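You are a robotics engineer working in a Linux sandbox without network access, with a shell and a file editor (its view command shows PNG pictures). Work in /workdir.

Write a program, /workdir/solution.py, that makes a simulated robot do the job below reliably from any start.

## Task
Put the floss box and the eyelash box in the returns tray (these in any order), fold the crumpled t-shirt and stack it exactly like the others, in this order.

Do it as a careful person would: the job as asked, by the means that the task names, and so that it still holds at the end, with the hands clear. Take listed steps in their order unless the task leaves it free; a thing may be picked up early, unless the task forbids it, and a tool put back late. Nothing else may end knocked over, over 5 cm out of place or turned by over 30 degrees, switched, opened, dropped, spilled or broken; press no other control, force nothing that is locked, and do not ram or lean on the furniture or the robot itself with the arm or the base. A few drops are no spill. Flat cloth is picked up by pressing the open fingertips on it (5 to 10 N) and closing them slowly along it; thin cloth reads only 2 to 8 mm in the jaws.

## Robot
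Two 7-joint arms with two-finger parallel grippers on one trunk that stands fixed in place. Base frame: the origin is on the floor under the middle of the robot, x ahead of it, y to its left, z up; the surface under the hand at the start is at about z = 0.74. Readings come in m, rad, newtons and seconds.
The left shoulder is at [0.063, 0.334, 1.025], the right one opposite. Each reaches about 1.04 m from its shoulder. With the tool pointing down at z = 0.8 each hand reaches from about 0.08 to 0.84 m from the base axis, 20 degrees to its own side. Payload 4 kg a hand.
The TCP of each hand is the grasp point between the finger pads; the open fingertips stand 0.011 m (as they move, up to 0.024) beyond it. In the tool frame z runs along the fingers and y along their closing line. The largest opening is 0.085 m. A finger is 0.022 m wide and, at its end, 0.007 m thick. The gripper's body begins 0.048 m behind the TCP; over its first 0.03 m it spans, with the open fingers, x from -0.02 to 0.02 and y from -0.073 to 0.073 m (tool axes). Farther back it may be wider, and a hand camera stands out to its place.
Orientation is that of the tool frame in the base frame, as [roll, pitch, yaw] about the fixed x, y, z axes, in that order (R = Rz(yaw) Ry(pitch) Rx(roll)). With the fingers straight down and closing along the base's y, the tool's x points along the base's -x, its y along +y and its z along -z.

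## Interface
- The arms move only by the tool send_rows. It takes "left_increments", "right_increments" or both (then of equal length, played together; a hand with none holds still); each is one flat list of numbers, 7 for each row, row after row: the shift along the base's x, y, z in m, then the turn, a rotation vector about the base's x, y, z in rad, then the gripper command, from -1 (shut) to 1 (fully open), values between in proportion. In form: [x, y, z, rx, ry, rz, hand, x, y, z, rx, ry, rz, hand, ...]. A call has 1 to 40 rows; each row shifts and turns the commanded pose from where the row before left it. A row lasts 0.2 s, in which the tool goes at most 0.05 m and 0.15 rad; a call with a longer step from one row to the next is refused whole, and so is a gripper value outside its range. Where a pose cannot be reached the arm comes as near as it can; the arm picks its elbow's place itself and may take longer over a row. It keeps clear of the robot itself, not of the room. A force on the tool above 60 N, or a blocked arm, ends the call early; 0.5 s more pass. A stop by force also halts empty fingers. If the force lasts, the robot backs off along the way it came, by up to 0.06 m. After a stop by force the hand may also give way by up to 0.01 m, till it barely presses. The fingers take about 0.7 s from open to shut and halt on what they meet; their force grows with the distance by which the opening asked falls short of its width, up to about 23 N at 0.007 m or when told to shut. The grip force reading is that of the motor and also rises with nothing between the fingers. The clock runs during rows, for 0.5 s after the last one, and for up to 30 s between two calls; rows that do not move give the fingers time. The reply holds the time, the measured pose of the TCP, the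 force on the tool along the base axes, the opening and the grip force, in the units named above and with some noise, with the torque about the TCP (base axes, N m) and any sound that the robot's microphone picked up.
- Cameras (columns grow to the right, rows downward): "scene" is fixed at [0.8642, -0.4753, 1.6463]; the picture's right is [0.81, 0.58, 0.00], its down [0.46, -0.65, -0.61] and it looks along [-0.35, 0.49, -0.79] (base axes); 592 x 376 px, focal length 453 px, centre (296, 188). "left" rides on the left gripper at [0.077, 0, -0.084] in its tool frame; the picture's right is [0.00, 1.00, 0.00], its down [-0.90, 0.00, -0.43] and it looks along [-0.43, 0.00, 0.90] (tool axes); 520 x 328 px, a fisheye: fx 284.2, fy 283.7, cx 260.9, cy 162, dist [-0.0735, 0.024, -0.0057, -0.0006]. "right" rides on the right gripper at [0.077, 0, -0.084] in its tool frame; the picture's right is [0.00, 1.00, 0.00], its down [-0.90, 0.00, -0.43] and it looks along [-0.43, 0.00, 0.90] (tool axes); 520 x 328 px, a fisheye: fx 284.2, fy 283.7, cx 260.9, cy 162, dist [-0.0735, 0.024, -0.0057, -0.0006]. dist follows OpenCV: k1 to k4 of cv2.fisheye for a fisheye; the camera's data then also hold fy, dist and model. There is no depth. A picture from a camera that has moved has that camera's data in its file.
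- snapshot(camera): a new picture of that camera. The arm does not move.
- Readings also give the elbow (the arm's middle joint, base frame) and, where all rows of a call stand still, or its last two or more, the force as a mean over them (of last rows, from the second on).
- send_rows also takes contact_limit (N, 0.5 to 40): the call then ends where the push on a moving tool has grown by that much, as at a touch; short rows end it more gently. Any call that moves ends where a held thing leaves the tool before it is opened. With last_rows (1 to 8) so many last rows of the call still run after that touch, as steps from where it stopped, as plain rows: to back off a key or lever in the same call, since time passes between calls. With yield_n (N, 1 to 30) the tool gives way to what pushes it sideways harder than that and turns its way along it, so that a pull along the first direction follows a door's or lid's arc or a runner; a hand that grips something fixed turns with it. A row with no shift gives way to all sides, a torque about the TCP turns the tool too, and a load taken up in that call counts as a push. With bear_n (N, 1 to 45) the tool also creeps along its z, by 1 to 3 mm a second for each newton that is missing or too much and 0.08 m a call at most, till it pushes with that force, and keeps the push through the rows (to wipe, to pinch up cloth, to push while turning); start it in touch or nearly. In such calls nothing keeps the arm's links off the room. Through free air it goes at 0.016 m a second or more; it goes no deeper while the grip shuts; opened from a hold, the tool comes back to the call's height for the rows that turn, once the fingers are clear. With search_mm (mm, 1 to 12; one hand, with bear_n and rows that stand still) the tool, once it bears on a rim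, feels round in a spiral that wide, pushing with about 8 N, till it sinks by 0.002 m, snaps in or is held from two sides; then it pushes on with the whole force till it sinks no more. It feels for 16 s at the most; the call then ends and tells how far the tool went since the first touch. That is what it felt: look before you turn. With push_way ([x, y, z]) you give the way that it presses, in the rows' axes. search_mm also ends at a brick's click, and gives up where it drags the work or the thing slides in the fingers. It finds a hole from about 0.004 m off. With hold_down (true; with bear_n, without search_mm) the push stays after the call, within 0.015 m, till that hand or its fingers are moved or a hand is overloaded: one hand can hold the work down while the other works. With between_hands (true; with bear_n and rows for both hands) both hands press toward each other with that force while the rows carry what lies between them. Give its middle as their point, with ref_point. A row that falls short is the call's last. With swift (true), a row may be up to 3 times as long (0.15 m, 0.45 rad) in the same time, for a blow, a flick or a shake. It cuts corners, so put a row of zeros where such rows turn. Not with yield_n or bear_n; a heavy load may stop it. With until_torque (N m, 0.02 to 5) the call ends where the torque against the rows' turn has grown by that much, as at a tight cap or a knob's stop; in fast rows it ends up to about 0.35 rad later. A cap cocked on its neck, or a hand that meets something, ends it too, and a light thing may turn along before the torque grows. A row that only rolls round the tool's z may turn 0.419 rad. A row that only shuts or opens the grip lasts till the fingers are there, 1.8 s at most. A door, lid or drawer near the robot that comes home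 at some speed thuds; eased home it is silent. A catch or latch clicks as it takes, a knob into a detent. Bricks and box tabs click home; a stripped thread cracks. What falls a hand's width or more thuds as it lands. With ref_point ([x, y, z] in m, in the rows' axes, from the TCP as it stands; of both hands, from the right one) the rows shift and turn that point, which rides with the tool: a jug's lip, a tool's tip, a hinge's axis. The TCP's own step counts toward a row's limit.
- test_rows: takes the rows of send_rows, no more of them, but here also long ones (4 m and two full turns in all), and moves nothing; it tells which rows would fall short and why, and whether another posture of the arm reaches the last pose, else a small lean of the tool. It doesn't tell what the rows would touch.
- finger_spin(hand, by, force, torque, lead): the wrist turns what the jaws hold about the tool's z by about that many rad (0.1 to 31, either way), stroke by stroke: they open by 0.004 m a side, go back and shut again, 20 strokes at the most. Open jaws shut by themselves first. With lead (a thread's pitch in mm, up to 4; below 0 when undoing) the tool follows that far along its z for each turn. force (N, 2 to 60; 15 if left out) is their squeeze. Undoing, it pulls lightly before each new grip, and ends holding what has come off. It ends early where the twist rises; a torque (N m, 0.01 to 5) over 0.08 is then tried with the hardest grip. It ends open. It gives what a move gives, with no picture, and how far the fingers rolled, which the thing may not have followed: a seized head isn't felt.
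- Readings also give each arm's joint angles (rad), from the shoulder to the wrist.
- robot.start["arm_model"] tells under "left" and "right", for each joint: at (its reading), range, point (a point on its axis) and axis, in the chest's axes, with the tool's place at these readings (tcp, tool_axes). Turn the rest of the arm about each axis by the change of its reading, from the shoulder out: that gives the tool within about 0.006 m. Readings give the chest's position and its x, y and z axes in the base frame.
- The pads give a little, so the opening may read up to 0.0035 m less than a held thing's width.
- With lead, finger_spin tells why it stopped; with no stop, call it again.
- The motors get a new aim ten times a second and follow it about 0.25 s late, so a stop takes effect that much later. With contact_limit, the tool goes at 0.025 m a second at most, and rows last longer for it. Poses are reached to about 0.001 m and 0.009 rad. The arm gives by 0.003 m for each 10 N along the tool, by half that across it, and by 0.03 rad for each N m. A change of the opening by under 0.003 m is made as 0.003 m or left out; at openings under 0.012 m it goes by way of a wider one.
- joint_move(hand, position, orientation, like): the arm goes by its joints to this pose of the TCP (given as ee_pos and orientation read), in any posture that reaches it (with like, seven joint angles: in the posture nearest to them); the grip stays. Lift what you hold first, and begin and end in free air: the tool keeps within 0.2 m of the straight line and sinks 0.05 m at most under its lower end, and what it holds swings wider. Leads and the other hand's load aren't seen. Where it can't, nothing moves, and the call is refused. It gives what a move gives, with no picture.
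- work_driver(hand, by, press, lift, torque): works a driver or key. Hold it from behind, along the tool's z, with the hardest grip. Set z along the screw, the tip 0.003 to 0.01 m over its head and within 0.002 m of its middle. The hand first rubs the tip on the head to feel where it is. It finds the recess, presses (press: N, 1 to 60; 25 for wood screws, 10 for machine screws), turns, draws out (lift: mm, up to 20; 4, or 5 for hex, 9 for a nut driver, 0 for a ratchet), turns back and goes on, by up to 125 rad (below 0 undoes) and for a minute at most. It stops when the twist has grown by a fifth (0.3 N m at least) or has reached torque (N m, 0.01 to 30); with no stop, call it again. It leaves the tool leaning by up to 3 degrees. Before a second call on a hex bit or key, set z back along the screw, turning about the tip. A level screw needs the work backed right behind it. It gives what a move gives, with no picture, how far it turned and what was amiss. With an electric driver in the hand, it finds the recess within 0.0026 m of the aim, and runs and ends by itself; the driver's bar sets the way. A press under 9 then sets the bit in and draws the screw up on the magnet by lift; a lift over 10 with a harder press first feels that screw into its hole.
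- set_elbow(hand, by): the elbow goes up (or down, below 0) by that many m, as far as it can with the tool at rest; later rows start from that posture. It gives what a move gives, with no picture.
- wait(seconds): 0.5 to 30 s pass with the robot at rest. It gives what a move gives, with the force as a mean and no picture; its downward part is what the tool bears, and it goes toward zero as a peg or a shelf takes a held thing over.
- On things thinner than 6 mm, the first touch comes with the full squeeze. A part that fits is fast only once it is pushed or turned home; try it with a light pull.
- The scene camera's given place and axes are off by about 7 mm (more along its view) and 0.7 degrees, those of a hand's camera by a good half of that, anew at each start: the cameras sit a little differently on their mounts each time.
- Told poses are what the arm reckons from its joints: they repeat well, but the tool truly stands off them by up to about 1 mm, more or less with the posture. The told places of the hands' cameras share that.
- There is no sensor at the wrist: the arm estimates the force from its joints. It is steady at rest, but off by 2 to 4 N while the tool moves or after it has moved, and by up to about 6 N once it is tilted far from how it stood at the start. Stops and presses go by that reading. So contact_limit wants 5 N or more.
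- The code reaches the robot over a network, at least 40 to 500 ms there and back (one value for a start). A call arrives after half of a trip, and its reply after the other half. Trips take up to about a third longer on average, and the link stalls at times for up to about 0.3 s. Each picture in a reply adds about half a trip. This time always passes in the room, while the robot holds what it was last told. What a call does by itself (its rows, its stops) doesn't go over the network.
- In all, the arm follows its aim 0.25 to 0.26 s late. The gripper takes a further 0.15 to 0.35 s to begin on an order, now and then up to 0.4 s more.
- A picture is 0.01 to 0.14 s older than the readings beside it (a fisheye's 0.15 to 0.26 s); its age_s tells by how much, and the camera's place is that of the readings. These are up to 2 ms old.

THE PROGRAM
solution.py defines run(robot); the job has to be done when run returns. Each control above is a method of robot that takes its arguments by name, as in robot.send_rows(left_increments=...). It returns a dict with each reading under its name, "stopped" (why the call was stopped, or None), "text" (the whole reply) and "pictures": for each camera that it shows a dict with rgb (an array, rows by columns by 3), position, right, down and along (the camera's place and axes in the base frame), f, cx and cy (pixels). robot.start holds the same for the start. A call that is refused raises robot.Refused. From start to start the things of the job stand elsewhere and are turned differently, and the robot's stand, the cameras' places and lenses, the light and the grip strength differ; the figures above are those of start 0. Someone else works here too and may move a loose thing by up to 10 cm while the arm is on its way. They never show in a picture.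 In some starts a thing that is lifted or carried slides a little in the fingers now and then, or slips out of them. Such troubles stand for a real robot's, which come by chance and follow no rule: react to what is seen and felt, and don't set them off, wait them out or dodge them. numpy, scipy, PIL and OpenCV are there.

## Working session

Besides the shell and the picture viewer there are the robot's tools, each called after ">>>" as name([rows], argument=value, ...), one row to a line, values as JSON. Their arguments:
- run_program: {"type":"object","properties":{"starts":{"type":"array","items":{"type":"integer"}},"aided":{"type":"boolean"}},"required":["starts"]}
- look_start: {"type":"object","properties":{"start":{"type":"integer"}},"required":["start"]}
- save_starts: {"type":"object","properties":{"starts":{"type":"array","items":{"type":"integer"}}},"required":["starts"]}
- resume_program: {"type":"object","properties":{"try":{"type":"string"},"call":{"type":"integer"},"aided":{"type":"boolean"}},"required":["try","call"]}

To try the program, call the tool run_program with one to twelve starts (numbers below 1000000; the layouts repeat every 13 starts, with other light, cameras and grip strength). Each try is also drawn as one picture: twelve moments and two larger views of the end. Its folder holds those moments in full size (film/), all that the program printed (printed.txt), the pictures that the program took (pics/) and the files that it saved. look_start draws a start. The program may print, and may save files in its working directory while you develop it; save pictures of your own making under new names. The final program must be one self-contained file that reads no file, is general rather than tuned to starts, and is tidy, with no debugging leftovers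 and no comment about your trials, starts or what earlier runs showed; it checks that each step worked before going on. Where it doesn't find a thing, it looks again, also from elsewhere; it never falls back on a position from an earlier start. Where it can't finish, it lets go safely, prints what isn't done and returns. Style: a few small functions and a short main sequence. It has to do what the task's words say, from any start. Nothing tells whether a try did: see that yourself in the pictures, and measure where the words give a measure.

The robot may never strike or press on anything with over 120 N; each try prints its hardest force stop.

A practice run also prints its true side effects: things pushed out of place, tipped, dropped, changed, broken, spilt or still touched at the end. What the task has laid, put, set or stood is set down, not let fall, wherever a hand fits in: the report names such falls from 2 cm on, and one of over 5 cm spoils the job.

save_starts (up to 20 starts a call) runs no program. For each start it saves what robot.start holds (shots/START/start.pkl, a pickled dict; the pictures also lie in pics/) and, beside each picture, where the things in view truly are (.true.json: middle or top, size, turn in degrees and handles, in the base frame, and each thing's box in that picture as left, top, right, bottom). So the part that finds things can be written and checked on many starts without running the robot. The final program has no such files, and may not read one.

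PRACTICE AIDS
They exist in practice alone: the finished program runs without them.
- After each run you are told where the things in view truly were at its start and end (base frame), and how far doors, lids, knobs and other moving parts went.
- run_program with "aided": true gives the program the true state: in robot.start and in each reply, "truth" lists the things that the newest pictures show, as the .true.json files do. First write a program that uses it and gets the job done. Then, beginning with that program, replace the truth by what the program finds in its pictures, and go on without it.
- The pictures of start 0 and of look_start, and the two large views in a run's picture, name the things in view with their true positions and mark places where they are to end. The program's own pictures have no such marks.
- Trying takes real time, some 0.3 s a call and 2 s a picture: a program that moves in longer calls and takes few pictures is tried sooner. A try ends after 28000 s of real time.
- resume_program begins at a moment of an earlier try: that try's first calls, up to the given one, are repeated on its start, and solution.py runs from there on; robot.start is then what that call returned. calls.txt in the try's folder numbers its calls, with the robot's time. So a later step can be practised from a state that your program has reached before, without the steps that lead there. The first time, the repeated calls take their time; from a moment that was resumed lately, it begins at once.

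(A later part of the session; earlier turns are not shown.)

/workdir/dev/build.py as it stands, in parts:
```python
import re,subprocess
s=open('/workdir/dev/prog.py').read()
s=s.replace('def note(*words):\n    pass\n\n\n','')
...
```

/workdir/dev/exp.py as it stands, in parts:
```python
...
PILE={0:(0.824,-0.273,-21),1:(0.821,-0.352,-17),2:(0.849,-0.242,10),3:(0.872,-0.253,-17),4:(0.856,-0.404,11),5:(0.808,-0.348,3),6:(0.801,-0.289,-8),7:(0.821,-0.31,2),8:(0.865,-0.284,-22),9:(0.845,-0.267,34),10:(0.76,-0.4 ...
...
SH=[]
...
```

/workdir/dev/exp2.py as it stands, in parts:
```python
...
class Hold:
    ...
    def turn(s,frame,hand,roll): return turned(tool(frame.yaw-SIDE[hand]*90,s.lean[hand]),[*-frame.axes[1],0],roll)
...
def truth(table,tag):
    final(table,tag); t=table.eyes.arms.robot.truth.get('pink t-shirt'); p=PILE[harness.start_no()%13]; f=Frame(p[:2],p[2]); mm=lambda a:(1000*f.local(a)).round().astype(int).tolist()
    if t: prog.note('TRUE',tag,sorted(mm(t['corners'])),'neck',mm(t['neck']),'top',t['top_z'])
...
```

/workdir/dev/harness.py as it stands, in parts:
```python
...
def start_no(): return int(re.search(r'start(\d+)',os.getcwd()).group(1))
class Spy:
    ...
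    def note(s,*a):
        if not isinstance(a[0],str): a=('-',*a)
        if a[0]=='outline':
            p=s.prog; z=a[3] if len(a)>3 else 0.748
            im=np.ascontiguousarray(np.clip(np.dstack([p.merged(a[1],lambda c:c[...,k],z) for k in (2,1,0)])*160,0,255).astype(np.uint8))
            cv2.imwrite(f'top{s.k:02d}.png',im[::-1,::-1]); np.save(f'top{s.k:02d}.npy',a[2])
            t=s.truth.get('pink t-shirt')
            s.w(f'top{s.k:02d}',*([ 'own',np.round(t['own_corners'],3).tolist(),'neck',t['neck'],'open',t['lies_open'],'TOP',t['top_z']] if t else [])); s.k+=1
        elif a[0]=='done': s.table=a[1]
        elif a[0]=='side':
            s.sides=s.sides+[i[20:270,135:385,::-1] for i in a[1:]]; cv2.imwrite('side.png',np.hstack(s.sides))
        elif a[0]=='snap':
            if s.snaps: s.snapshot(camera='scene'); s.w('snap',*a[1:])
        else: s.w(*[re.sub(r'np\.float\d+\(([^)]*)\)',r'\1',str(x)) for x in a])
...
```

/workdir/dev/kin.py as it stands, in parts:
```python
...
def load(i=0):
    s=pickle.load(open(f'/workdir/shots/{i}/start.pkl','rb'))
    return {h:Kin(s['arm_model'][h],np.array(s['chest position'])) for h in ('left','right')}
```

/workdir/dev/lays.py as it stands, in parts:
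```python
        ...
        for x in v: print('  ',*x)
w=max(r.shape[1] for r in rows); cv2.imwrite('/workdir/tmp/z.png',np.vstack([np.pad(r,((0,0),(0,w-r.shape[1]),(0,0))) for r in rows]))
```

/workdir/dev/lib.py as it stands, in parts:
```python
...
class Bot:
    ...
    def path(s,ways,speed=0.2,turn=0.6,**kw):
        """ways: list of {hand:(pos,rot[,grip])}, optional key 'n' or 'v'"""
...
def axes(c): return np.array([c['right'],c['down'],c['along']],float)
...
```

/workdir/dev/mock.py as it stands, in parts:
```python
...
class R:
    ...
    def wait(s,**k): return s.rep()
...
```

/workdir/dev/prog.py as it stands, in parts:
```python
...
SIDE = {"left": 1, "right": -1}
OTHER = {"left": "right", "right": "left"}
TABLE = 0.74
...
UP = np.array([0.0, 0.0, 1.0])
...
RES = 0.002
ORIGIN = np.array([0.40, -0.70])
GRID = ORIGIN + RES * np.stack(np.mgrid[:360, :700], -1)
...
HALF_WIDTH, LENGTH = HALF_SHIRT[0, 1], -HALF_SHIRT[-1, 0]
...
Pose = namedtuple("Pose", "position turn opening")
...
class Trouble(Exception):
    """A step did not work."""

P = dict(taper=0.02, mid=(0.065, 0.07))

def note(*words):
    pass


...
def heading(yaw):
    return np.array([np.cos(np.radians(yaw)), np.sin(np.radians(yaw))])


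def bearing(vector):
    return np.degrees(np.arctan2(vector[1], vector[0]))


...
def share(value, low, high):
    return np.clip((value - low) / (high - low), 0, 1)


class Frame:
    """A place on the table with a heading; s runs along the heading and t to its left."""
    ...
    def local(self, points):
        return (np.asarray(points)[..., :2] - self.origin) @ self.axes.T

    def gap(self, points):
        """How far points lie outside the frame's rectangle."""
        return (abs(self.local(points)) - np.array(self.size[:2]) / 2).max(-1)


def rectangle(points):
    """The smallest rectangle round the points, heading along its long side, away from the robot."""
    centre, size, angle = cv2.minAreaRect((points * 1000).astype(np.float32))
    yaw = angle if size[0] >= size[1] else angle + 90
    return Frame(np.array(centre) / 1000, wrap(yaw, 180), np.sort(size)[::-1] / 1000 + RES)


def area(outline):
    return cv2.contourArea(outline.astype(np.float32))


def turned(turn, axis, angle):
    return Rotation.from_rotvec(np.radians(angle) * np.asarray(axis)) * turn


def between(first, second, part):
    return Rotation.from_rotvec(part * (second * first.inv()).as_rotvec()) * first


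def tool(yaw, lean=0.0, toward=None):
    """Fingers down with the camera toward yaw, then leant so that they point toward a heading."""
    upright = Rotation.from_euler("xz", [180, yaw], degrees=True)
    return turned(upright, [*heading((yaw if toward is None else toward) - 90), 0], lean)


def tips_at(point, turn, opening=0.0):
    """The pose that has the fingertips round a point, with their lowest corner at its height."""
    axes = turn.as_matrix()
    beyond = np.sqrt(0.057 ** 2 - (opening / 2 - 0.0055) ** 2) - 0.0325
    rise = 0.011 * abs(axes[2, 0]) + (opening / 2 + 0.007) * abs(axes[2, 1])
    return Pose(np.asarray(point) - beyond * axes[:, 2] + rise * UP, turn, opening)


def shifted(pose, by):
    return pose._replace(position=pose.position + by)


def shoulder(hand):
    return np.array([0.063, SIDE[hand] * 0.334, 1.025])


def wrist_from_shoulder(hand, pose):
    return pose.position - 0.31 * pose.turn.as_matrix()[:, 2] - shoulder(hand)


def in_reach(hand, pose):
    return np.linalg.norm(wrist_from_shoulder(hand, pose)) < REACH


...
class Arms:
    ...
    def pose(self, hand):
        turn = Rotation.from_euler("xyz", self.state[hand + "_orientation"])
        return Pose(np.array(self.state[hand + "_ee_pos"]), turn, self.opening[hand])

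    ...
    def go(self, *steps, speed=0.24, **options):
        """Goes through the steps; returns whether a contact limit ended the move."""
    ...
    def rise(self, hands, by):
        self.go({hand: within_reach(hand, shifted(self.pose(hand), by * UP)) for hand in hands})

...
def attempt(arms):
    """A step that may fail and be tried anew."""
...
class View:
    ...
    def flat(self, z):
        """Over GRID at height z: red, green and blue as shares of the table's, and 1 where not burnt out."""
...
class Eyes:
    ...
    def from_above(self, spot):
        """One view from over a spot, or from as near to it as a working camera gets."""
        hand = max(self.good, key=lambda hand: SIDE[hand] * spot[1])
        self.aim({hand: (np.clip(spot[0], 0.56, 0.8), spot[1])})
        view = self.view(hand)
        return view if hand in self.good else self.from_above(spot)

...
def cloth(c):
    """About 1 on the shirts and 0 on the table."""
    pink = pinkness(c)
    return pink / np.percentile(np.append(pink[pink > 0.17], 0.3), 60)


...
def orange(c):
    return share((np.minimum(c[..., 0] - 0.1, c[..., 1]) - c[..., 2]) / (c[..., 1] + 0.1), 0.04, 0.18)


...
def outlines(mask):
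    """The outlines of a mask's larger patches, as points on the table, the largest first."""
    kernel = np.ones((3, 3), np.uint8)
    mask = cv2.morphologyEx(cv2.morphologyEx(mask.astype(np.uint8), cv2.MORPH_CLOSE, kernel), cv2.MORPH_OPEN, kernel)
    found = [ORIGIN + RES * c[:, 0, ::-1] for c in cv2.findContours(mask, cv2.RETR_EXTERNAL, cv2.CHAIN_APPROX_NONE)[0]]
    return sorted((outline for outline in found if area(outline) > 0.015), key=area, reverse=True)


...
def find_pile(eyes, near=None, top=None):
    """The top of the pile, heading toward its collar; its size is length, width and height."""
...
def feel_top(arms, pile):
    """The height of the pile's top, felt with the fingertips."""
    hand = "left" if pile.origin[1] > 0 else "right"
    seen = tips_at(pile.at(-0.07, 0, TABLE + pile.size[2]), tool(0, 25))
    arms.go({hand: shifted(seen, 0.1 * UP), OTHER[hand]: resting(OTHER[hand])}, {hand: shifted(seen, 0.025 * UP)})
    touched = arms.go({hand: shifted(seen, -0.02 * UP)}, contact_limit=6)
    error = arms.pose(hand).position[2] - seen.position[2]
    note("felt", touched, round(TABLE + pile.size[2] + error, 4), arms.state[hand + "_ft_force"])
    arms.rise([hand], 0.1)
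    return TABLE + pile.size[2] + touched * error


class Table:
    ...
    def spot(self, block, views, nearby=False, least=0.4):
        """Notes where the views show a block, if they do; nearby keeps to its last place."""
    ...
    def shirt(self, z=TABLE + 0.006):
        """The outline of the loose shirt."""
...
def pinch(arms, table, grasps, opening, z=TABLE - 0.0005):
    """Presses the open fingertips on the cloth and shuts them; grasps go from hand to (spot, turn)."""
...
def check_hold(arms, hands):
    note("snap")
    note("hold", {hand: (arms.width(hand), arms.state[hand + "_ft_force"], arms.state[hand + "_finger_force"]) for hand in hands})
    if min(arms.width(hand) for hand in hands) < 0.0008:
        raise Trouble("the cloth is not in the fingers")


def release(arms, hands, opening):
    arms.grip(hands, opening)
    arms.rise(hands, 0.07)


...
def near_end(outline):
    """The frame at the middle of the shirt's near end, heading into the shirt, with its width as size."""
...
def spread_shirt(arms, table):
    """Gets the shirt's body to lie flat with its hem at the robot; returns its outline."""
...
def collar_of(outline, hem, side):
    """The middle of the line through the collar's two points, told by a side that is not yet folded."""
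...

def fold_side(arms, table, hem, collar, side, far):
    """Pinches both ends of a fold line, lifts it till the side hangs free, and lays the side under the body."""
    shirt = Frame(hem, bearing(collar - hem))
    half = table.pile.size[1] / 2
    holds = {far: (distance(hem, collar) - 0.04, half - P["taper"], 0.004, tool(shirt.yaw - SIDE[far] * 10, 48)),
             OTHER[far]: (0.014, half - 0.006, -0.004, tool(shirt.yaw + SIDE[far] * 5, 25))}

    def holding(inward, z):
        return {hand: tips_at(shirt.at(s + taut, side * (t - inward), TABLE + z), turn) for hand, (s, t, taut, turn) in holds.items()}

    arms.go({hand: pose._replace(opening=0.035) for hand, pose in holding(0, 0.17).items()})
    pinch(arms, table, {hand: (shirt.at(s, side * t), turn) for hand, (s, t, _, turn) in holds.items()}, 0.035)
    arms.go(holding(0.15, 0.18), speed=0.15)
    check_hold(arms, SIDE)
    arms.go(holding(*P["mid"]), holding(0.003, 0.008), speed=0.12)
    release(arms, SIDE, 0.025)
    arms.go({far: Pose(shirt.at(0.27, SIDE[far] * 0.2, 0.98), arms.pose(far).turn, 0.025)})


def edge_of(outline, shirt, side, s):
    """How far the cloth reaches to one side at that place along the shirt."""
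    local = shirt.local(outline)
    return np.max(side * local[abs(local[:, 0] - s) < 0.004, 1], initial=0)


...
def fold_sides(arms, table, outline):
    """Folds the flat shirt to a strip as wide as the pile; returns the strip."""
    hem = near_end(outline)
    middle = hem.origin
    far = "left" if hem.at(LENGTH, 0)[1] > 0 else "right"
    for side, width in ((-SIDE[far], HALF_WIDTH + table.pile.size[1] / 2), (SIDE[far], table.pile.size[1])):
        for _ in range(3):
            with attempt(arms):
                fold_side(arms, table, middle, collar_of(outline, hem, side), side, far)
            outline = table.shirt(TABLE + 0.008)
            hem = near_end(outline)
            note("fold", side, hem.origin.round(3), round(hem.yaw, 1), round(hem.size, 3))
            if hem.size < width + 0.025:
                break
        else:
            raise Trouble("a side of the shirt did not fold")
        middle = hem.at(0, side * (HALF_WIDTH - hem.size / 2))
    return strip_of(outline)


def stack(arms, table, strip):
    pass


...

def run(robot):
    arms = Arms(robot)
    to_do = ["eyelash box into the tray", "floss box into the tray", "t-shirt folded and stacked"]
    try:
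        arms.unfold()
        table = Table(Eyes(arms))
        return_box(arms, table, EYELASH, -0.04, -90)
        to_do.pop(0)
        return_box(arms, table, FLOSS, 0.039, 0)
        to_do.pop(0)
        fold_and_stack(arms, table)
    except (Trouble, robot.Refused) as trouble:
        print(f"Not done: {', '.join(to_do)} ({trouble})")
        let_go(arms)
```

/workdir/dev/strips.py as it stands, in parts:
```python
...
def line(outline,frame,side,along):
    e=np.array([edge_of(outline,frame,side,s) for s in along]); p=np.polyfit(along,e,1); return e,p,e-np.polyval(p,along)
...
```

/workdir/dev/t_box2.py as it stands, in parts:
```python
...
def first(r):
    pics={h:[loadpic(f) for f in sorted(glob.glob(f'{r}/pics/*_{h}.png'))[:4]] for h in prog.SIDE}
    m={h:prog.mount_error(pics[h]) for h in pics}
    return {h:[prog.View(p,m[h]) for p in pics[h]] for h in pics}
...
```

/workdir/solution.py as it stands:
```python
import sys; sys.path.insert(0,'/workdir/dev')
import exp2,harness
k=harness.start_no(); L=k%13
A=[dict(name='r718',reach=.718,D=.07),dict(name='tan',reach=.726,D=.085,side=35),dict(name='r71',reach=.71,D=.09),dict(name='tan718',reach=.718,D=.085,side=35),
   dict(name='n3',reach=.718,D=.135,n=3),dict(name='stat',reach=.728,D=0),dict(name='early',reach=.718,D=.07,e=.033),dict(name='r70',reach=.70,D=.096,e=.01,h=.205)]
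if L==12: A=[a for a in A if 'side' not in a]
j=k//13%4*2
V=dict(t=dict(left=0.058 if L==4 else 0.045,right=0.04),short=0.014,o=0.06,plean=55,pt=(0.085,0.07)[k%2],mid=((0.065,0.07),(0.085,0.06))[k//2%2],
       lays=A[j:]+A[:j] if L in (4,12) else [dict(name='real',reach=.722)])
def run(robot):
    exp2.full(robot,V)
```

```bash
cd /workdir; cp dev/prog.py dev/prog_v7.py; python3 - <<'E'
import re
s=open('dev/prog.py').read()
a=s.index('def stack(arms, table, strip):'); b=s.index('def run(robot):')
new='''def astride(pile, line, roll):
    """Grasps on a line across the strip, leaning toward each other as far as reaching the pile asks."""
    near = nearer_hand(pile.origin)
    out = pile.origin - shoulder(OTHER[near])[:2]
    far_lean = np.clip(SIDE[near] * (bearing(out) - pile.yaw), 15, 55)
    holds = {near: (0.04, np.clip(72 - far_lean, 25, 50)), OTHER[near]: (0.045 + 0.013 * share(np.hypot(*out), 1.05, 1.08), far_lean)}
    return {hand: (line.at(0, SIDE[hand] * t), turned(tool(line.yaw - SIDE[hand] * 90, lean), [*-line.axes[1], 0], roll))
            for hand, (t, lean) in holds.items()}


def holding(grasps, z):
    return {hand: tips_at([*spot, z], turn) for hand, (spot, turn) in grasps.items()}


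def fold_in_half(arms, table, strip):
    """Pinches the strip a pile's length from the collar and lifts it till both halves hang together."""
    def grasps(s, roll):
        return astride(table.pile, Frame(strip.at(s - table.pile.size[0] - P["short"], 0), strip.yaw), roll)

    pinch(arms, table, grasps(0, 0), 0.06)
    arms.go(*(holding(grasps(s, roll), TABLE + z) for s, z, roll in ((0.02, 0.08, 15), (0.09, 0.235, 45), (0.09, 0.3, 70))), speed=0.15)
    check_hold(arms, SIDE)


def lay_on_pile(arms, pile):
    """Lays the hanging shirt down collar first; a slight swing makes up for what the arms don't reach."""
    def over(s, t, z, roll=90):
        return holding(astride(pile, Frame(pile.at(s, t), pile.yaw), roll), TABLE + pile.size[2] + z)

    reached = [s for s in np.arange(-0.04, P["far"] + 0.001, 0.002) if all(in_reach(*hold) for z in (0.16, 0.215) for hold in over(s, 0, z).items())]
    ahead = max(reached, default=-0.04)
    swing = min(3 * (P["far"] - ahead), 0.09) * heading(-25 * SIDE[nearer_hand(pile.origin)])
    start = (ahead, 0) - swing
    arms.go(over(-0.06, 0, 0.24, 85), over(min(start[0], 0), start[1], 0.225, 88), over(*start, 0.215), speed=0.12)
    arms.robot.wait(seconds=1.5)
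    check_hold(arms, SIDE)
    note("lay", round(ahead, 3), swing.round(3))
    arms.go(over(*start + swing / 2, 0.215), over(ahead, 0, 0.2), over(ahead - 0.008, 0, 0.152), over(P["end"] - pile.size[0] / 2, 0, 0.012, 65), speed=P["v"])
    loose = {hand: shifted(arms.pose(hand), 0.008 * UP)._replace(opening=0.028) for hand in SIDE}
    arms.go(loose, loose, speed=0.02)
    arms.go(*({hand: shifted(pose, pose.turn.apply([0, 0, -back]) + up * UP) for hand, pose in loose.items()} for back, up in ((0.05, 0), (0.11, 0.08))), speed=0.15)


def top_of(table):
    """The colours of the pile's new top, and its outline."""
    colours = table.eyes.from_above(table.pile.origin).flat(TABLE + table.pile.size[2] + 0.02)
    found = outlines((cloth(colours) > 0.55) & (table.pile.gap(GRID) < 0.06))
    if not found:
        raise Trouble("the pile is not to be seen")
    note("top", table, colours, found[0])
    return colours, found[0]


def square_up(arms, table):
    """Nudges in the shoulders where they overhang the pile, and pats the top flat."""
    pile, hand = table.pile, nearer_hand(table.pile.origin)
    half, outline = pile.size[1] / 2, top_of(table)[1]

    def at(s, t, z, opening=0.0):
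        return {hand: tips_at(pile.at(s, t, TABLE + pile.size[2] + z), tool(pile.yaw, 55), opening)}

    for side, s in product(SIDE.values(), (0.085, 0.05)):
        if edge_of(outline, pile, side, s) > half + P["over"]:
            note("push", side, s)
            beside, home = at(s, side * (half + 0.045), 0.008), at(s, side * (half - P["in"]), 0.008)
            arms.go(at(s, side * (half + 0.045), 0.08), beside)
            arms.go(home, home, beside, speed=0.06)
            arms.rise([hand], 0.07)
    if P["peek"]: top_of(table)
    for s in (-0.09, -0.04, 0.01, 0.06):
        arms.go(*(at(s, 0, z, 0.06) for z in (0.072, 0.012, 0.012, 0.072)), speed=0.15)


def check_pile(table):
    """Compares the pile with what it was before the shirt came."""
    pile, (colours, outline) = table.pile, top_of(table)
    note("print", np.nanmean(orange(colours)[pile.gap(GRID) < 0]))
    if pile.gap(outline).max() > 0.025 or area(outline) < 0.75 * np.prod(pile.size[:2]):
        raise Trouble("the shirt does not lie square on the pile")
    if np.nanmean(orange(colours)[pile.gap(GRID) < 0]) < 0.015:
        raise Trouble("the shirt's print does not face up")


def fold_and_stack(arms, table):
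    for _ in range(2):
        with attempt(arms):
            strip = fold_sides(arms, table, spread_shirt(arms, table))
            table.pile = find_pile(table.eyes, table.pile.origin, feel_top(arms, table.pile))
            fold_in_half(arms, table, strip)
            lay_on_pile(arms, table.pile)
            break
    else:
        raise Trouble("the shirt did not get onto the pile")
    square_up(arms, table)
    check_pile(table)


'''
s=s[:a]+new+s[b:]
s=s.replace('''def between(first, second, part):
    return Rotation.from_rotvec(part * (second * first.inv()).as_rotvec()) * first


''','')
s=s.replace('''def wrist_from_shoulder(''','''def nearer_hand(spot):
    return "left" if spot[1] > 0 else "right"


def wrist_from_shoulder(''',1)
s=s.replace('''hand = "left" if pile.origin[1] > 0 else "right"
    seen''','''hand = nearer_hand(pile.origin)
    seen''')
s=s.replace('''far = "left" if hem.at(LENGTH, 0)[1] > 0 else "right"''','''far = nearer_hand(hem.at(LENGTH, 0))''')
s=s.replace('P = dict(taper=0.02, mid=(0.065, 0.07))','P = {"taper": 0.02, "flare": 0.003, "mid": (0.085, 0.06), "short": 0.012, "far": 0.058, "end": 0.019, "v": 0.249, "over": 0.008, "in": 0.004, "peek": False}')
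s=s.replace('(0.014, half - 0.006, -0.004,','(0.014, half + P["flare"], -0.004,')
s=s.replace('''    def holding(inward, z):
        return {hand: tips_at(shirt.at(s + taut, side * (t - inward), TABLE + z), turn) for hand, (s, t, taut, turn) in holds.items()}

    arms.go({hand: pose._replace(opening=0.035) for hand, pose in holding(0, 0.17).items()})''','''    def line(inward, z):
        return {hand: tips_at(shirt.at(s + taut, side * (t - inward), TABLE + z), turn) for hand, (s, t, taut, turn) in holds.items()}

    arms.go({hand: pose._replace(opening=0.035) for hand, pose in line(0, 0.17).items()})''')
s=s.replace('arms.go(holding(0.15, 0.18), speed=0.15)','arms.go(line(0.15, 0.18), speed=0.15)').replace('arms.go(holding(*P["mid"]), holding(0.003, 0.008), speed=0.12)','arms.go(line(*P["mid"]), line(0.003, 0.008), speed=0.12)')
open('dev/prog.py','w').write(s)
E
cat dev/mock.py; sed -n '/^def side/,$p' dev/exp.py | head -20; grep -n "def side" -A8 dev/exp.py
```

```text
"""offline smoke test: perfect arms, a flat world painted from a saved picture"""
import sys,glob,os,pickle; sys.path.insert(0,'/workdir/dev')
import numpy as np,cv2,prog,harness
from lib import loadpic
from scipy.spatial.transform import Rotation as Rot
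run=sys.argv[1]
pics={h:[loadpic(f) for f in sorted(glob.glob(f'/workdir/runs/{run}/pics/*_{h}.png'))] for h in [*prog.SIDE,'scene']}
class R:
    class Refused(Exception): pass
    def __init__(s):
        s.s={}; s.w={}
        for h,g in prog.SIDE.items(): s.s[h]=(np.array([.5,g*.3,1.]),prog.tool(180)); s.w[h]=.085
        s.start={**s.rep(),'pictures':{h:pics[h][0] for h in pics}}
    def rep(s):
        r={'stopped':None,'text':'clock','clock':0}
        for h,(p,q) in s.s.items(): r.update({h+'_ee_pos':p.tolist(),h+'_orientation':q.as_euler('xyz').tolist(),h+'_grip_width':max(s.w[h],getattr(s,'fake',0)),h+'_ft_force':[0,0,0],h+'_finger_force':0,h+'_joint angles':[0]*7})
        return r
    def joint_move(s,hand,position,orientation,like): s.s[hand]=(np.array(position),Rot.from_euler('xyz',orientation)); return s.rep()
    def test_rows(s,**k): return s.rep()
    def wait(s,**k): return s.rep()
    def send_rows(s,**k):
        for h in s.s:
            rows=np.reshape(k.get(h+'_increments',[]),(-1,7)); assert len(rows)<=40
            for r in rows:
                assert np.linalg.norm(r[:3])<=.05 and np.linalg.norm(r[3:6])<=.15 and abs(r[6])<=1
                s.s[h]=(s.s[h][0]+r[:3],Rot.from_rotvec(r[3:6])*s.s[h][1]); s.w[h]=(r[6]+1)*.0425
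        return s.rep()
    def snapshot(s,camera):
        if camera=='scene': return {**s.rep(),'pictures':{'scene':pics['scene'][0]},'truth':[{'name':'pink t-shirt','corners':np.random.rand(4,3).tolist(),'own_corners':np.random.rand(4,3).tolist(),'neck':[1,2,3],'top_z':1,'lies_open':1}]}
        return {**s.rep(),'pictures':{camera:min(pics[camera][1:],key=lambda c:np.linalg.norm(c['position']-s.s[camera][0]-[.034,0,.11]))}}
os.chdir('/workdir/tmp'); r=R()
def entry(robot):
    arms=prog.Arms(robot); arms.unfold(); t=prog.Table(prog.Eyes(arms))
    for box in (prog.EYELASH,prog.FLOSS):
        t.find(prog.TRAY); t.find(box); r.fake=box.size[1]-0.0005
        t.spot=lambda *a,**k:True
        hand=prog.pick_box(arms,t,box); prog.set_box(arms,t,hand,box,prog.hand_over_place(t,box),prog.TABLE); del t.spot
    r.fake=0.003
    O=[np.load(f) for f in sorted(glob.glob('/workdir/runs/034_start9/top*.npy'))]
    def shirt(z=0):
        o=O.pop(0); t.shirt_centre=o.mean(0); return o
    t.shirt=shirt
    if len(sys.argv)>2:
        harness.start_no=lambda:int(sys.argv[2]); import exp2; exec(open('/workdir/solution.py').read(),G:={}); harness.go=lambda *a:0; G['run'](robot)
    prog.fold_and_stack(arms,t)
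harness.go(r,prog,entry)
def side(table):
    pile=table.pile; arms=table.eyes.arms; top=TABLE+pile.size[2]
    pose={"right":Pose(np.array([*(pile.origin-0.17*heading(5)),top+0.06]),tool(5,75),OPEN)}
    arms.go(pose,pose)
    SH.append(cv2.resize(arms.robot.snapshot(camera='right')['pictures']['right']['rgb'][30:260,140:380,::-1],(240,230))); cv2.imwrite('seq.png',np.hstack(SH))
    arms.shift(["right"],0.1*UP)
def full(robot,V):
    def fold_and_stack(arms,table):
        prog.note('V',V)
        strip=fold_sides(arms,table,spread_shirt(arms,table))
        V.get('fold',fold2)(arms,table,strip,V); final(table,str(harness.start_no())); smooth(arms,table.pile); final(table,'pat'); side(table)
    prog.fold_and_stack=fold_and_stack; prog.SNAPS=True
    if V.get('only'):
        prog.Eyes.good=property(lambda self:[V['only']])
    harness.go(robot,prog)
90:def side(table):
91-    pile=table.pile; arms=table.eyes.arms; top=TABLE+pile.size[2]
92-    pose={"right":Pose(np.array([*(pile.origin-0.17*heading(5)),top+0.06]),tool(5,75),OPEN)}
93-    arms.go(pose,pose)
94-    SH.append(cv2.resize(arms.robot.snapshot(camera='right')['pictures']['right']['rgb'][30:260,140:380,::-1],(240,230))); cv2.imwrite('seq.png',np.hstack(SH))
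95-    arms.shift(["right"],0.1*UP)
96-def full(robot,V):
97-    def fold_and_stack(arms,table):
98-        prog.note('V',V)
```

```bash
cd /workdir; cat dev/strips.py; python3 - <<'E'
import glob,cv2,numpy as np,sys
sys.path.insert(0,'dev'); from prog import *
R=[]
for d in ['046_start472','046_start465','046_start457','046_start456','046_start459']+[x.split('/')[1] for x in glob.glob('runs/04*_start417')][:1]:
    fs=sorted(glob.glob(f'runs/{d}/top*.png'))[-3:]; col=[]
    for f in fs:
        o=np.load(f[:-3]+'npy'); c=o.mean(0); im=np.pad(cv2.imread(f),((200,200),(200,200),(0,0)))
        r=int(359-(c[0]-.4)/.002)+200; q=int(699-(c[1]+.7)/.002)+200; col.append(im[r-135:r+135,q-125:q+125])
    col=np.vstack(col); cv2.putText(col,d,(2,12),0,.45,(255,0,0),1); R.append(col)
cv2.imwrite('tmp/z.png',np.hstack(R))
E
```

```text
import glob,re,sys,numpy as np,cv2
sys.path.insert(0,'/workdir/dev'); from prog import *
def line(outline,frame,side,along):
    e=np.array([edge_of(outline,frame,side,s) for s in along]); p=np.polyfit(along,e,1); return e,p,e-np.polyval(p,along)
for d in sorted(glob.glob('/workdir/runs/0[34]*_start*')):
    try: log=open(d+'/log.txt').read()
    except: continue
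    if '] strip' not in log or int(d.split('/')[-1][:3])<30: continue
    m=re.findall(r'\] (top\d+)[^\n]*\n\[[^\]]*\] fold (-?1) ',log)
    if not m: continue
    out=d.split('/')[-1]
    for top,side in m:
        o=np.load(f'{d}/{top}.npy'); side=int(side); hem=near_end(o)
        f=Frame(hem.at(0,side*(hem.size/2-0.08)),hem.yaw); along=np.arange(0.012,0.36,0.008)
        e,p,r=line(o,f,side,along)
        out+=f' | {side:2d} w {hem.size:.3f} res {1000*r.min():4.0f} {1000*r.max():3.0f}'
    s=rectangle(o); along=np.linspace(-0.2,0.15,30); L,R=(line(o,s,side,along)[0] for side in (1,-1))
    print(out,'| rect',s.size.round(3),'fill',round(area(o)/np.prod(s.size),2),'mid',(L+R)[[0,15,29]].round(3))
```

View /workdir/tmp/z.png

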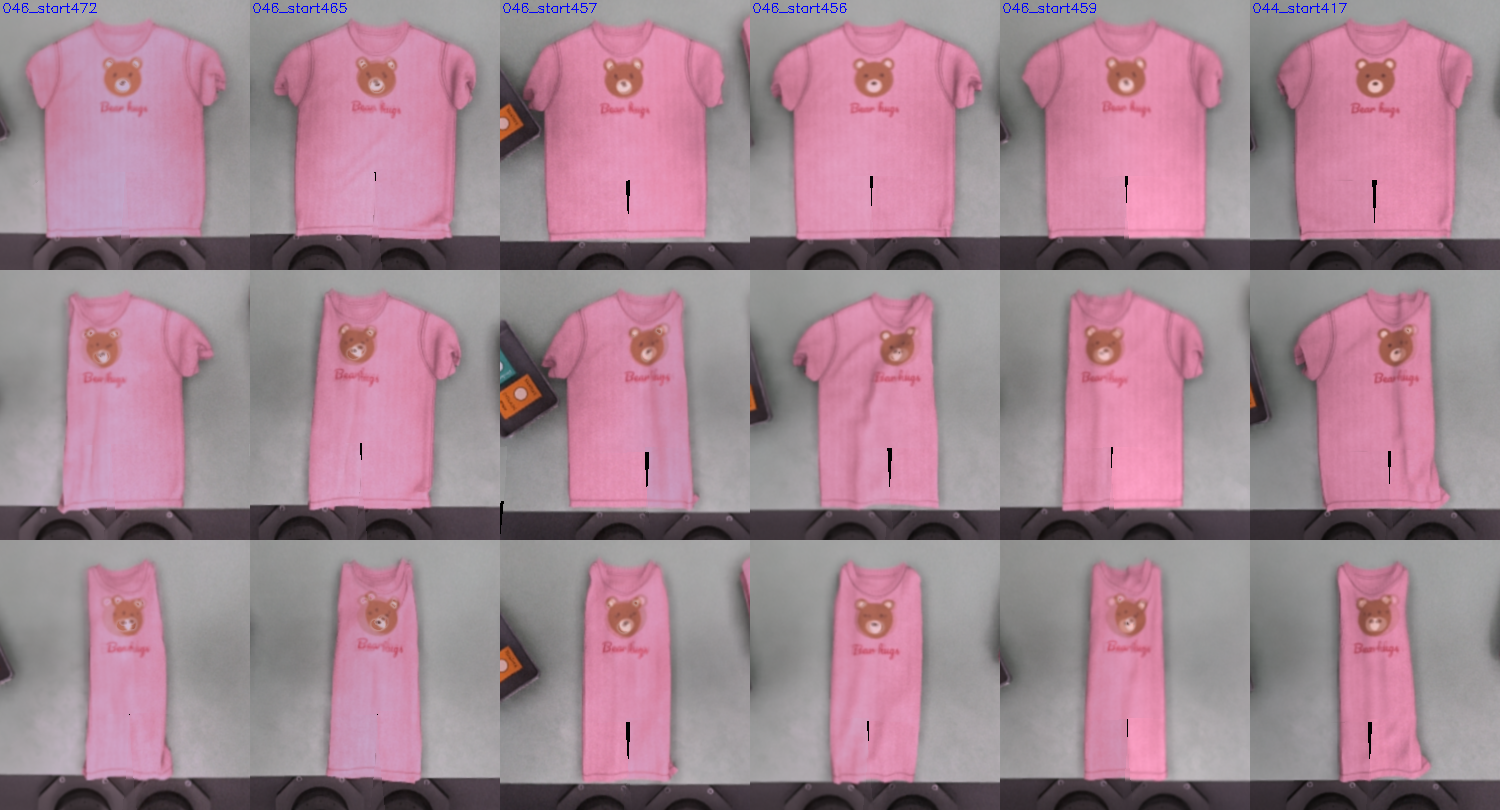

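```bash
cd /workdir; cat > dev/bulge.py <<'E'
import glob,re,sys,numpy as np,cv2
sys.path.insert(0,'/workdir/dev'); from prog import *
def bulge(outline, hem, side):
    along = np.arange(0.008, 0.36, 0.008)
    edge = np.array([edge_of(outline, hem, side, s) for s in along])
    return np.max(edge - np.polyval(np.polyfit(along, edge, 1), along))
A=[]
for d in sorted(glob.glob('/workdir/runs/0[34]*_start*')):
    try: log=open(d+'/log.txt').read()
    except: continue
    if '] strip' not in log or int(d.split('/')[-1][:3])<40: continue
    m=re.findall(r'\] (top\d+)[^\n]*\n\[[^\]]*\] fold (-?1) ',log)
    for top,side in m:
        o=np.load(f'{d}/{top}.npy'); side=int(side); hem=near_end(o)
        A.append((round(1000*bulge(o,hem,side),1),d.split('/')[-1],top,side,round(hem.size,3)))
A.sort(); print(len(A),[a[0] for a in A]); print(*A[-14:],sep='\n')
R=[]
for a in A[-14:]:
    f=f'runs/{a[1]}/{a[2]}.png'; o=np.load(f[:-3]+'npy'); c=o.mean(0); im=np.pad(cv2.imread(f),((200,200),(200,200),(0,0)))
    r=int(359-(c[0]-.4)/.002)+200; q=int(699-(c[1]+.7)/.002)+200; im=im[r-125:r+125,q-95:q+95].copy(); cv2.putText(im,f'{a[0]} {a[3]}',(2,12),0,.45,(255,0,0),1); R.append(im)
cv2.imwrite('tmp/z.png',np.vstack([np.hstack(R[:7]),np.hstack(R[7:])]))
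E
python3 dev/bulge.py
```

```text
70 [np.float64(1.0), np.float64(1.3), np.float64(1.4), np.float64(1.5), np.float64(1.5), np.float64(1.5), np.float64(1.6), np.float64(1.6), np.float64(1.6), np.float64(1.6), np.float64(1.6), np.float64(1.7), np.float64(1.7), np.float64(1.8), np.float64(1.9), np.float64(1.9), np.float64(1.9), np.float64(2.0), np.float64(2.0), np.float64(2.0), np.float64(2.0), np.float64(2.0), np.float64(2.0), np.float64(2.0), np.float64(2.0), np.float64(2.1), np.float64(2.1), np.float64(2.1), np.float64(2.2), np.float64(2.2), np.float64(2.2), np.float64(2.2), np.float64(2.3), np.float64(2.3), np.float64(2.3), np.float64(2.3), np.float64(2.4), np.float64(2.4), np.float64(2.4), np.float64(2.4), np.float64(2.5), np.float64(2.6), np.float64(2.6), np.float64(2.6), np.float64(2.6), np.float64(2.7), np.float64(2.7), np.float64(2.7), np.float64(2.8), np.float64(2.8), np.float64(2.8), np.float64(3.1), np.float64(3.1), np.float64(3.2), np.float64(3.2), np.float64(3.2), np.float64(3.2), np.float64(3.2), np.float64(3.3), np.float64(3.3), np.float64(3.4), np.float64(3.6), np.float64(3.7), np.float64(3.8), np.float64(3.8), np.float64(4.9), np.float64(7.1), np.float64(7.4), np.float64(8.2), np.float64(15.8)]
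(np.float64(3.2), '046_start460', 'top04', 1, np.float64(0.176))
(np.float64(3.2), '046_start465', 'top04', 1, np.float64(0.246))
(np.float64(3.3), '044_start427', 'top03', -1, np.float64(0.235))
(np.float64(3.3), '045_start433', 'top04', -1, np.float64(0.162))
(np.float64(3.4), '044_start424', 'top04', 1, np.float64(0.17))
(np.float64(3.6), '046_start456', 'top03', -1, np.float64(0.236))
(np.float64(3.7), '045_start454', 'top03', -1, np.float64(0.231))
(np.float64(3.8), '045_start454', 'top04', 1, np.float64(0.172))
(np.float64(3.8), '046_start464', 'top03', -1, np.float64(0.233))
(np.float64(4.9), '046_start472', 'top04', -1, np.float64(0.16))
(np.float64(7.1), '046_start467', 'top04', 1, np.float64(0.164))
(np.float64(7.4), '046_start472', 'top03', 1, np.float64(0.242))
(np.float64(8.2), '046_start457', 'top03', -1, np.float64(0.245))
(np.float64(15.8), '044_start417', 'top03', -1, np.float64(0.232))
```

View /workdir/tmp/z.png

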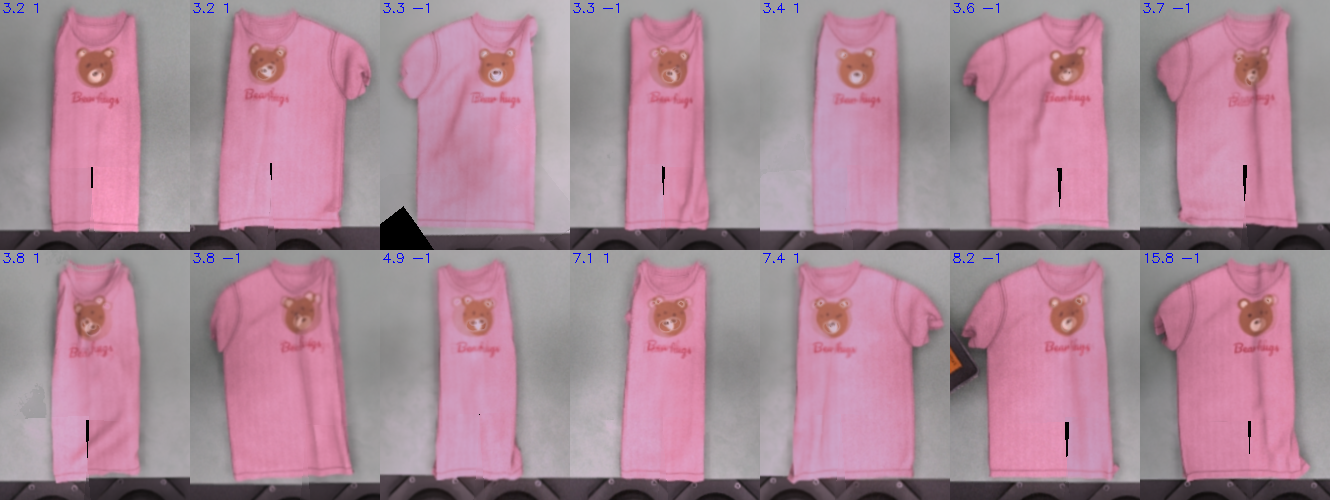

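```bash
cd /workdir; python3 - <<'E'
s=open('dev/prog.py').read()
a=s.index('def fold_side('); b=s.index('def astride(')
new='''def fold_side(arms, table, shirt, side, far, from_hem):
    """Pinches both ends of a fold line, lifts it till the side hangs free, and lays the side under the body."""
    half = table.pile.size[1] / 2
    holds = {far: (shirt.size - 0.04, half - P["taper"], 0.004, tool(shirt.yaw - SIDE[far] * 10, 48)),
             OTHER[far]: (from_hem, half + P["flare"] - 0.15 * (from_hem - 0.014), -0.004, tool(shirt.yaw + SIDE[far] * 5, 25))}

    def line(inward, z):
        return {hand: tips_at(shirt.at(s + taut, side * (t - inward), TABLE + z), turn) for hand, (s, t, taut, turn) in holds.items()}

    arms.go({hand: pose._replace(opening=0.035) for hand, pose in line(0, 0.17).items()})
    pinch(arms, table, {hand: (shirt.at(s, side * t), turn) for hand, (s, t, _, turn) in holds.items()}, 0.035)
    arms.go(line(0.15, 0.18), speed=0.15)
    check_hold(arms, SIDE)
    arms.go(line(*P["mid"]), line(0.003, 0.008), speed=0.12)
    release(arms, SIDE, 0.025)
    arms.go({far: Pose(shirt.at(0.27, SIDE[far] * 0.2, 0.98), arms.pose(far).turn, 0.025)})


def edge_of(outline, shirt, side, along):
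    """How far the cloth reaches to one side at places along the shirt."""
    s, t = shirt.local(outline).T
    return np.array([np.max(side * t[abs(s - place) < 0.004], initial=0) for place in along])


def bulge(outline, hem, side):
    """How far anything sticks out of a folded side."""
    along = np.arange(0.008, 0.36, 0.008)
    edge = edge_of(outline, hem, side, along)
    return np.max(edge - np.polyval(np.polyfit(along, edge, 1), along))


def strip_of(outline):
    """The frame at the collar's end of the strip, on its middle line."""
    rough = rectangle(outline)
    along = np.linspace(-0.15, 0.15, 16)
    left, right = (edge_of(outline, rough, side, along) for side in SIDE.values())
    slope, offset = np.polyfit(along, (left - right) / 2, 1)
    strip = Frame(rough.at(0, offset), rough.yaw + np.degrees(slope))
    note("strip", strip.origin.round(3), round(strip.yaw, 1), rough.size.round(3), (left + right)[::3].round(3), round(area(outline) / np.prod(rough.size), 2))
    return Frame(strip.at(strip.local(outline)[:, 0].max(), 0), strip.yaw)


def fold_sides(arms, table, outline):
    """Folds the flat shirt to a strip as wide as the pile; returns the strip."""
    hem = near_end(outline)
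    middle = hem.origin
    far = nearer_hand(hem.at(LENGTH, 0))
    for side, width in ((-SIDE[far], HALF_WIDTH + table.pile.size[1] / 2), (SIDE[far], table.pile.size[1])):
        spine = collar_of(outline, hem, side) - middle
        for from_hem in (0.014, 0.06, 0.014):
            with attempt(arms):
                fold_side(arms, table, Frame(middle, bearing(spine), np.hypot(*spine)), side, far, from_hem)
            outline = table.shirt(TABLE + 0.008)
            hem = near_end(outline)
            note("fold", side, hem.origin.round(3), round(hem.yaw, 1), round(hem.size, 3), "bulge", round(bulge(outline, hem, side), 4))
            if hem.size < width + 0.025 and bulge(outline, hem, side) < 0.005:
                break
        if abs(hem.size - width) > 0.04:
            raise Trouble("a side of the shirt did not fold")
        middle = hem.at(0, side * (HALF_WIDTH - hem.size / 2))
    return strip_of(outline)


'''
s=s[:a]+new+s[b:]
s=s.replace('if edge_of(outline, pile, side, s) > half + P["over"]:','if edge_of(outline, pile, side, [s]) > half + P["over"]:')
open('dev/prog.py','w').write(s)
E
cat > dev/exp3.py <<'E'
import sys; sys.path.insert(0,'/workdir/dev')
import prog,harness
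from prog import *
from exp import PILE,side,SH
def show(table,colours,o,tag):
    pile=table.pile; l=pile.local(o); prog.note('result',tag,l.min(0).round(3),l.max(0).round(3))
    g=np.stack(np.mgrid[0.15:-0.15:230j,0.15:-0.15:240j],-1)@pile.axes+pile.origin; m=((g-ORIGIN)/RES)[...,::-1].astype(np.float32)
    im=np.clip(np.nan_to_num(cv2.remap(np.ascontiguousarray(colours[...,2::-1]),m,None,cv2.INTER_CUBIC))*160,0,255).astype(np.uint8)
    cv2.rectangle(im,(120-76,115-88),(120+76,115+88),(255,0,0),1); cv2.putText(im,f'{harness.start_no()} {tag}',(2,12),0,.45,(255,0,0),1)
    SH.append(im); cv2.imwrite('seq.png',np.hstack(SH))
    t=table.eyes.arms.robot.truth.get('pink t-shirt'); p=PILE[harness.start_no()%13]; f=Frame(p[:2],p[2]); mm=lambda a:(1000*f.local(a)).round().astype(int).tolist()
    if t: prog.note('TRUE',tag,sorted(mm(t['corners'])),'neck',mm(t['neck']),'own',mm(t['own_corners']),'top',t['top_z'])
def full(robot,V):
    prog.P.update(V); top_of=prog.top_of; fold_side=prog.fold_side; bulge=prog.bulge; check=prog.check_pile; seen=set(); forced=set()
    def top2(table):
        c,o=top_of(table); show(table,c,o,str(len(SH))); return c,o
    def fold2(arms,table,shirt,sd,far,from_hem):
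        mid=prog.P['mid']
        if 'bad' in V and sd not in seen: prog.P['mid']=V['bad']
        seen.add(sd)
        try: fold_side(arms,table,shirt,sd,far,from_hem)
        finally: prog.P['mid']=mid
    def check2(table):
        try: check(table)
        finally: side(table)
    prog.top_of=top2; prog.fold_side=fold2; prog.check_pile=check2
    harness.go(robot,prog)
E
sed -i "s/        elif a\[0\]=='done': s.table=a\[1\]/        elif a[0]=='top': pass/" dev/harness.py
cat > solution.py <<'E'
import sys; sys.path.insert(0,'/workdir/dev')
import exp3,harness
k=harness.start_no()
V=dict(peek=True)
if k in (494,496,497,499,505): V['bad']=(0.04,0.07) if k%2 else (0.055,0.075)
def run(robot):
    exp3.full(robot,V)
E
sed -i "s/import exp2; exec/import exp3; exec/" dev/mock.py; python3 dev/mock.py 034_start9 503; tail -25 tmp/log.txt | cut -c1-200
```

```text
 0.419 0.423 0.426 0.432 0.43  0.419 0.415 0.409 0.404]
[59 0s] collar [1.500e-03 4.348e-01 4.000e-04] [0.411 0.416 0.418 0.422 0.431 0.435 0.429 0.425 0.422 0.42  0.42  0.419
 0.419 0.423 0.426 0.432 0.43  0.419 0.415 0.411 0.404]
[59 0s] collar [1.500e-03 4.348e-01 4.000e-04] [0.411 0.416 0.418 0.422 0.431 0.435 0.429 0.425 0.422 0.42  0.42  0.419
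 0.419 0.423 0.426 0.432 0.43  0.419 0.415 0.411 0.404]
[63 0s] hold {'left': (0.003, [0, 0, 0], 0), 'right': (0.003, [0, 0, 0], 0)}
[64 0s] hold {'left': (0.003, [0, 0, 0], 0), 'right': (0.003, [0, 0, 0], 0)}
[68 0s] fold -1 [0.5   0.172] -4.4 0.231 bulge 0.0024
[68 0s] collar [ 0.0029  0.4359 -0.0303] [0.    0.043 0.197 0.327 0.43  0.435 0.437 0.43  0.427 0.423 0.422 0.421
 0.422 0.425 0.429 0.434 0.429 0.42  0.416 0.411 0.406]
[72 0s] hold {'left': (0.003, [0, 0, 0], 0), 'right': (0.003, [0, 0, 0], 0)}
[73 0s] hold {'left': (0.003, [0, 0, 0], 0), 'right': (0.003, [0, 0, 0], 0)}
[77 0s] fold 1 [0.498 0.136] -2.7 0.163 bulge 0.0016
[77 0s] strip [0.714 0.131] -0.3 [0.446 0.17 ] [0.162 0.166 0.166 0.164 0.164 0.164] 0.92
[79 0s] felt False 0.786 [0, 0, 0]
[82 0s] pile [ 0.844 -0.267] 36.0 [0.223 0.181] 0.806 [0.099 0.107]
[85 0s] hold {'right': (0.003, [0, 0, 0], 0), 'left': (0.003, [0, 0, 0], 0)}
[86 0s] hold {'left': (0.003, [0, 0, 0], 0), 'right': (0.003, [0, 0, 0], 0)}
[88 0s] hold {'left': (0.003, [0, 0, 0], 0), 'right': (0.003, [0, 0, 0], 0)}
[88 0s] lay 0.032 [0.071 0.033]
[93 0s] result 0 [-0.105 -0.081] [0.1   0.086]
[95 0s] result 1 [-0.105 -0.081] [0.1   0.086]
[101 0s] result 2 [-0.105 -0.081] [0.1   0.086]
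[101 0s] print 0.04318441
[104 0s] end real 7 None
```

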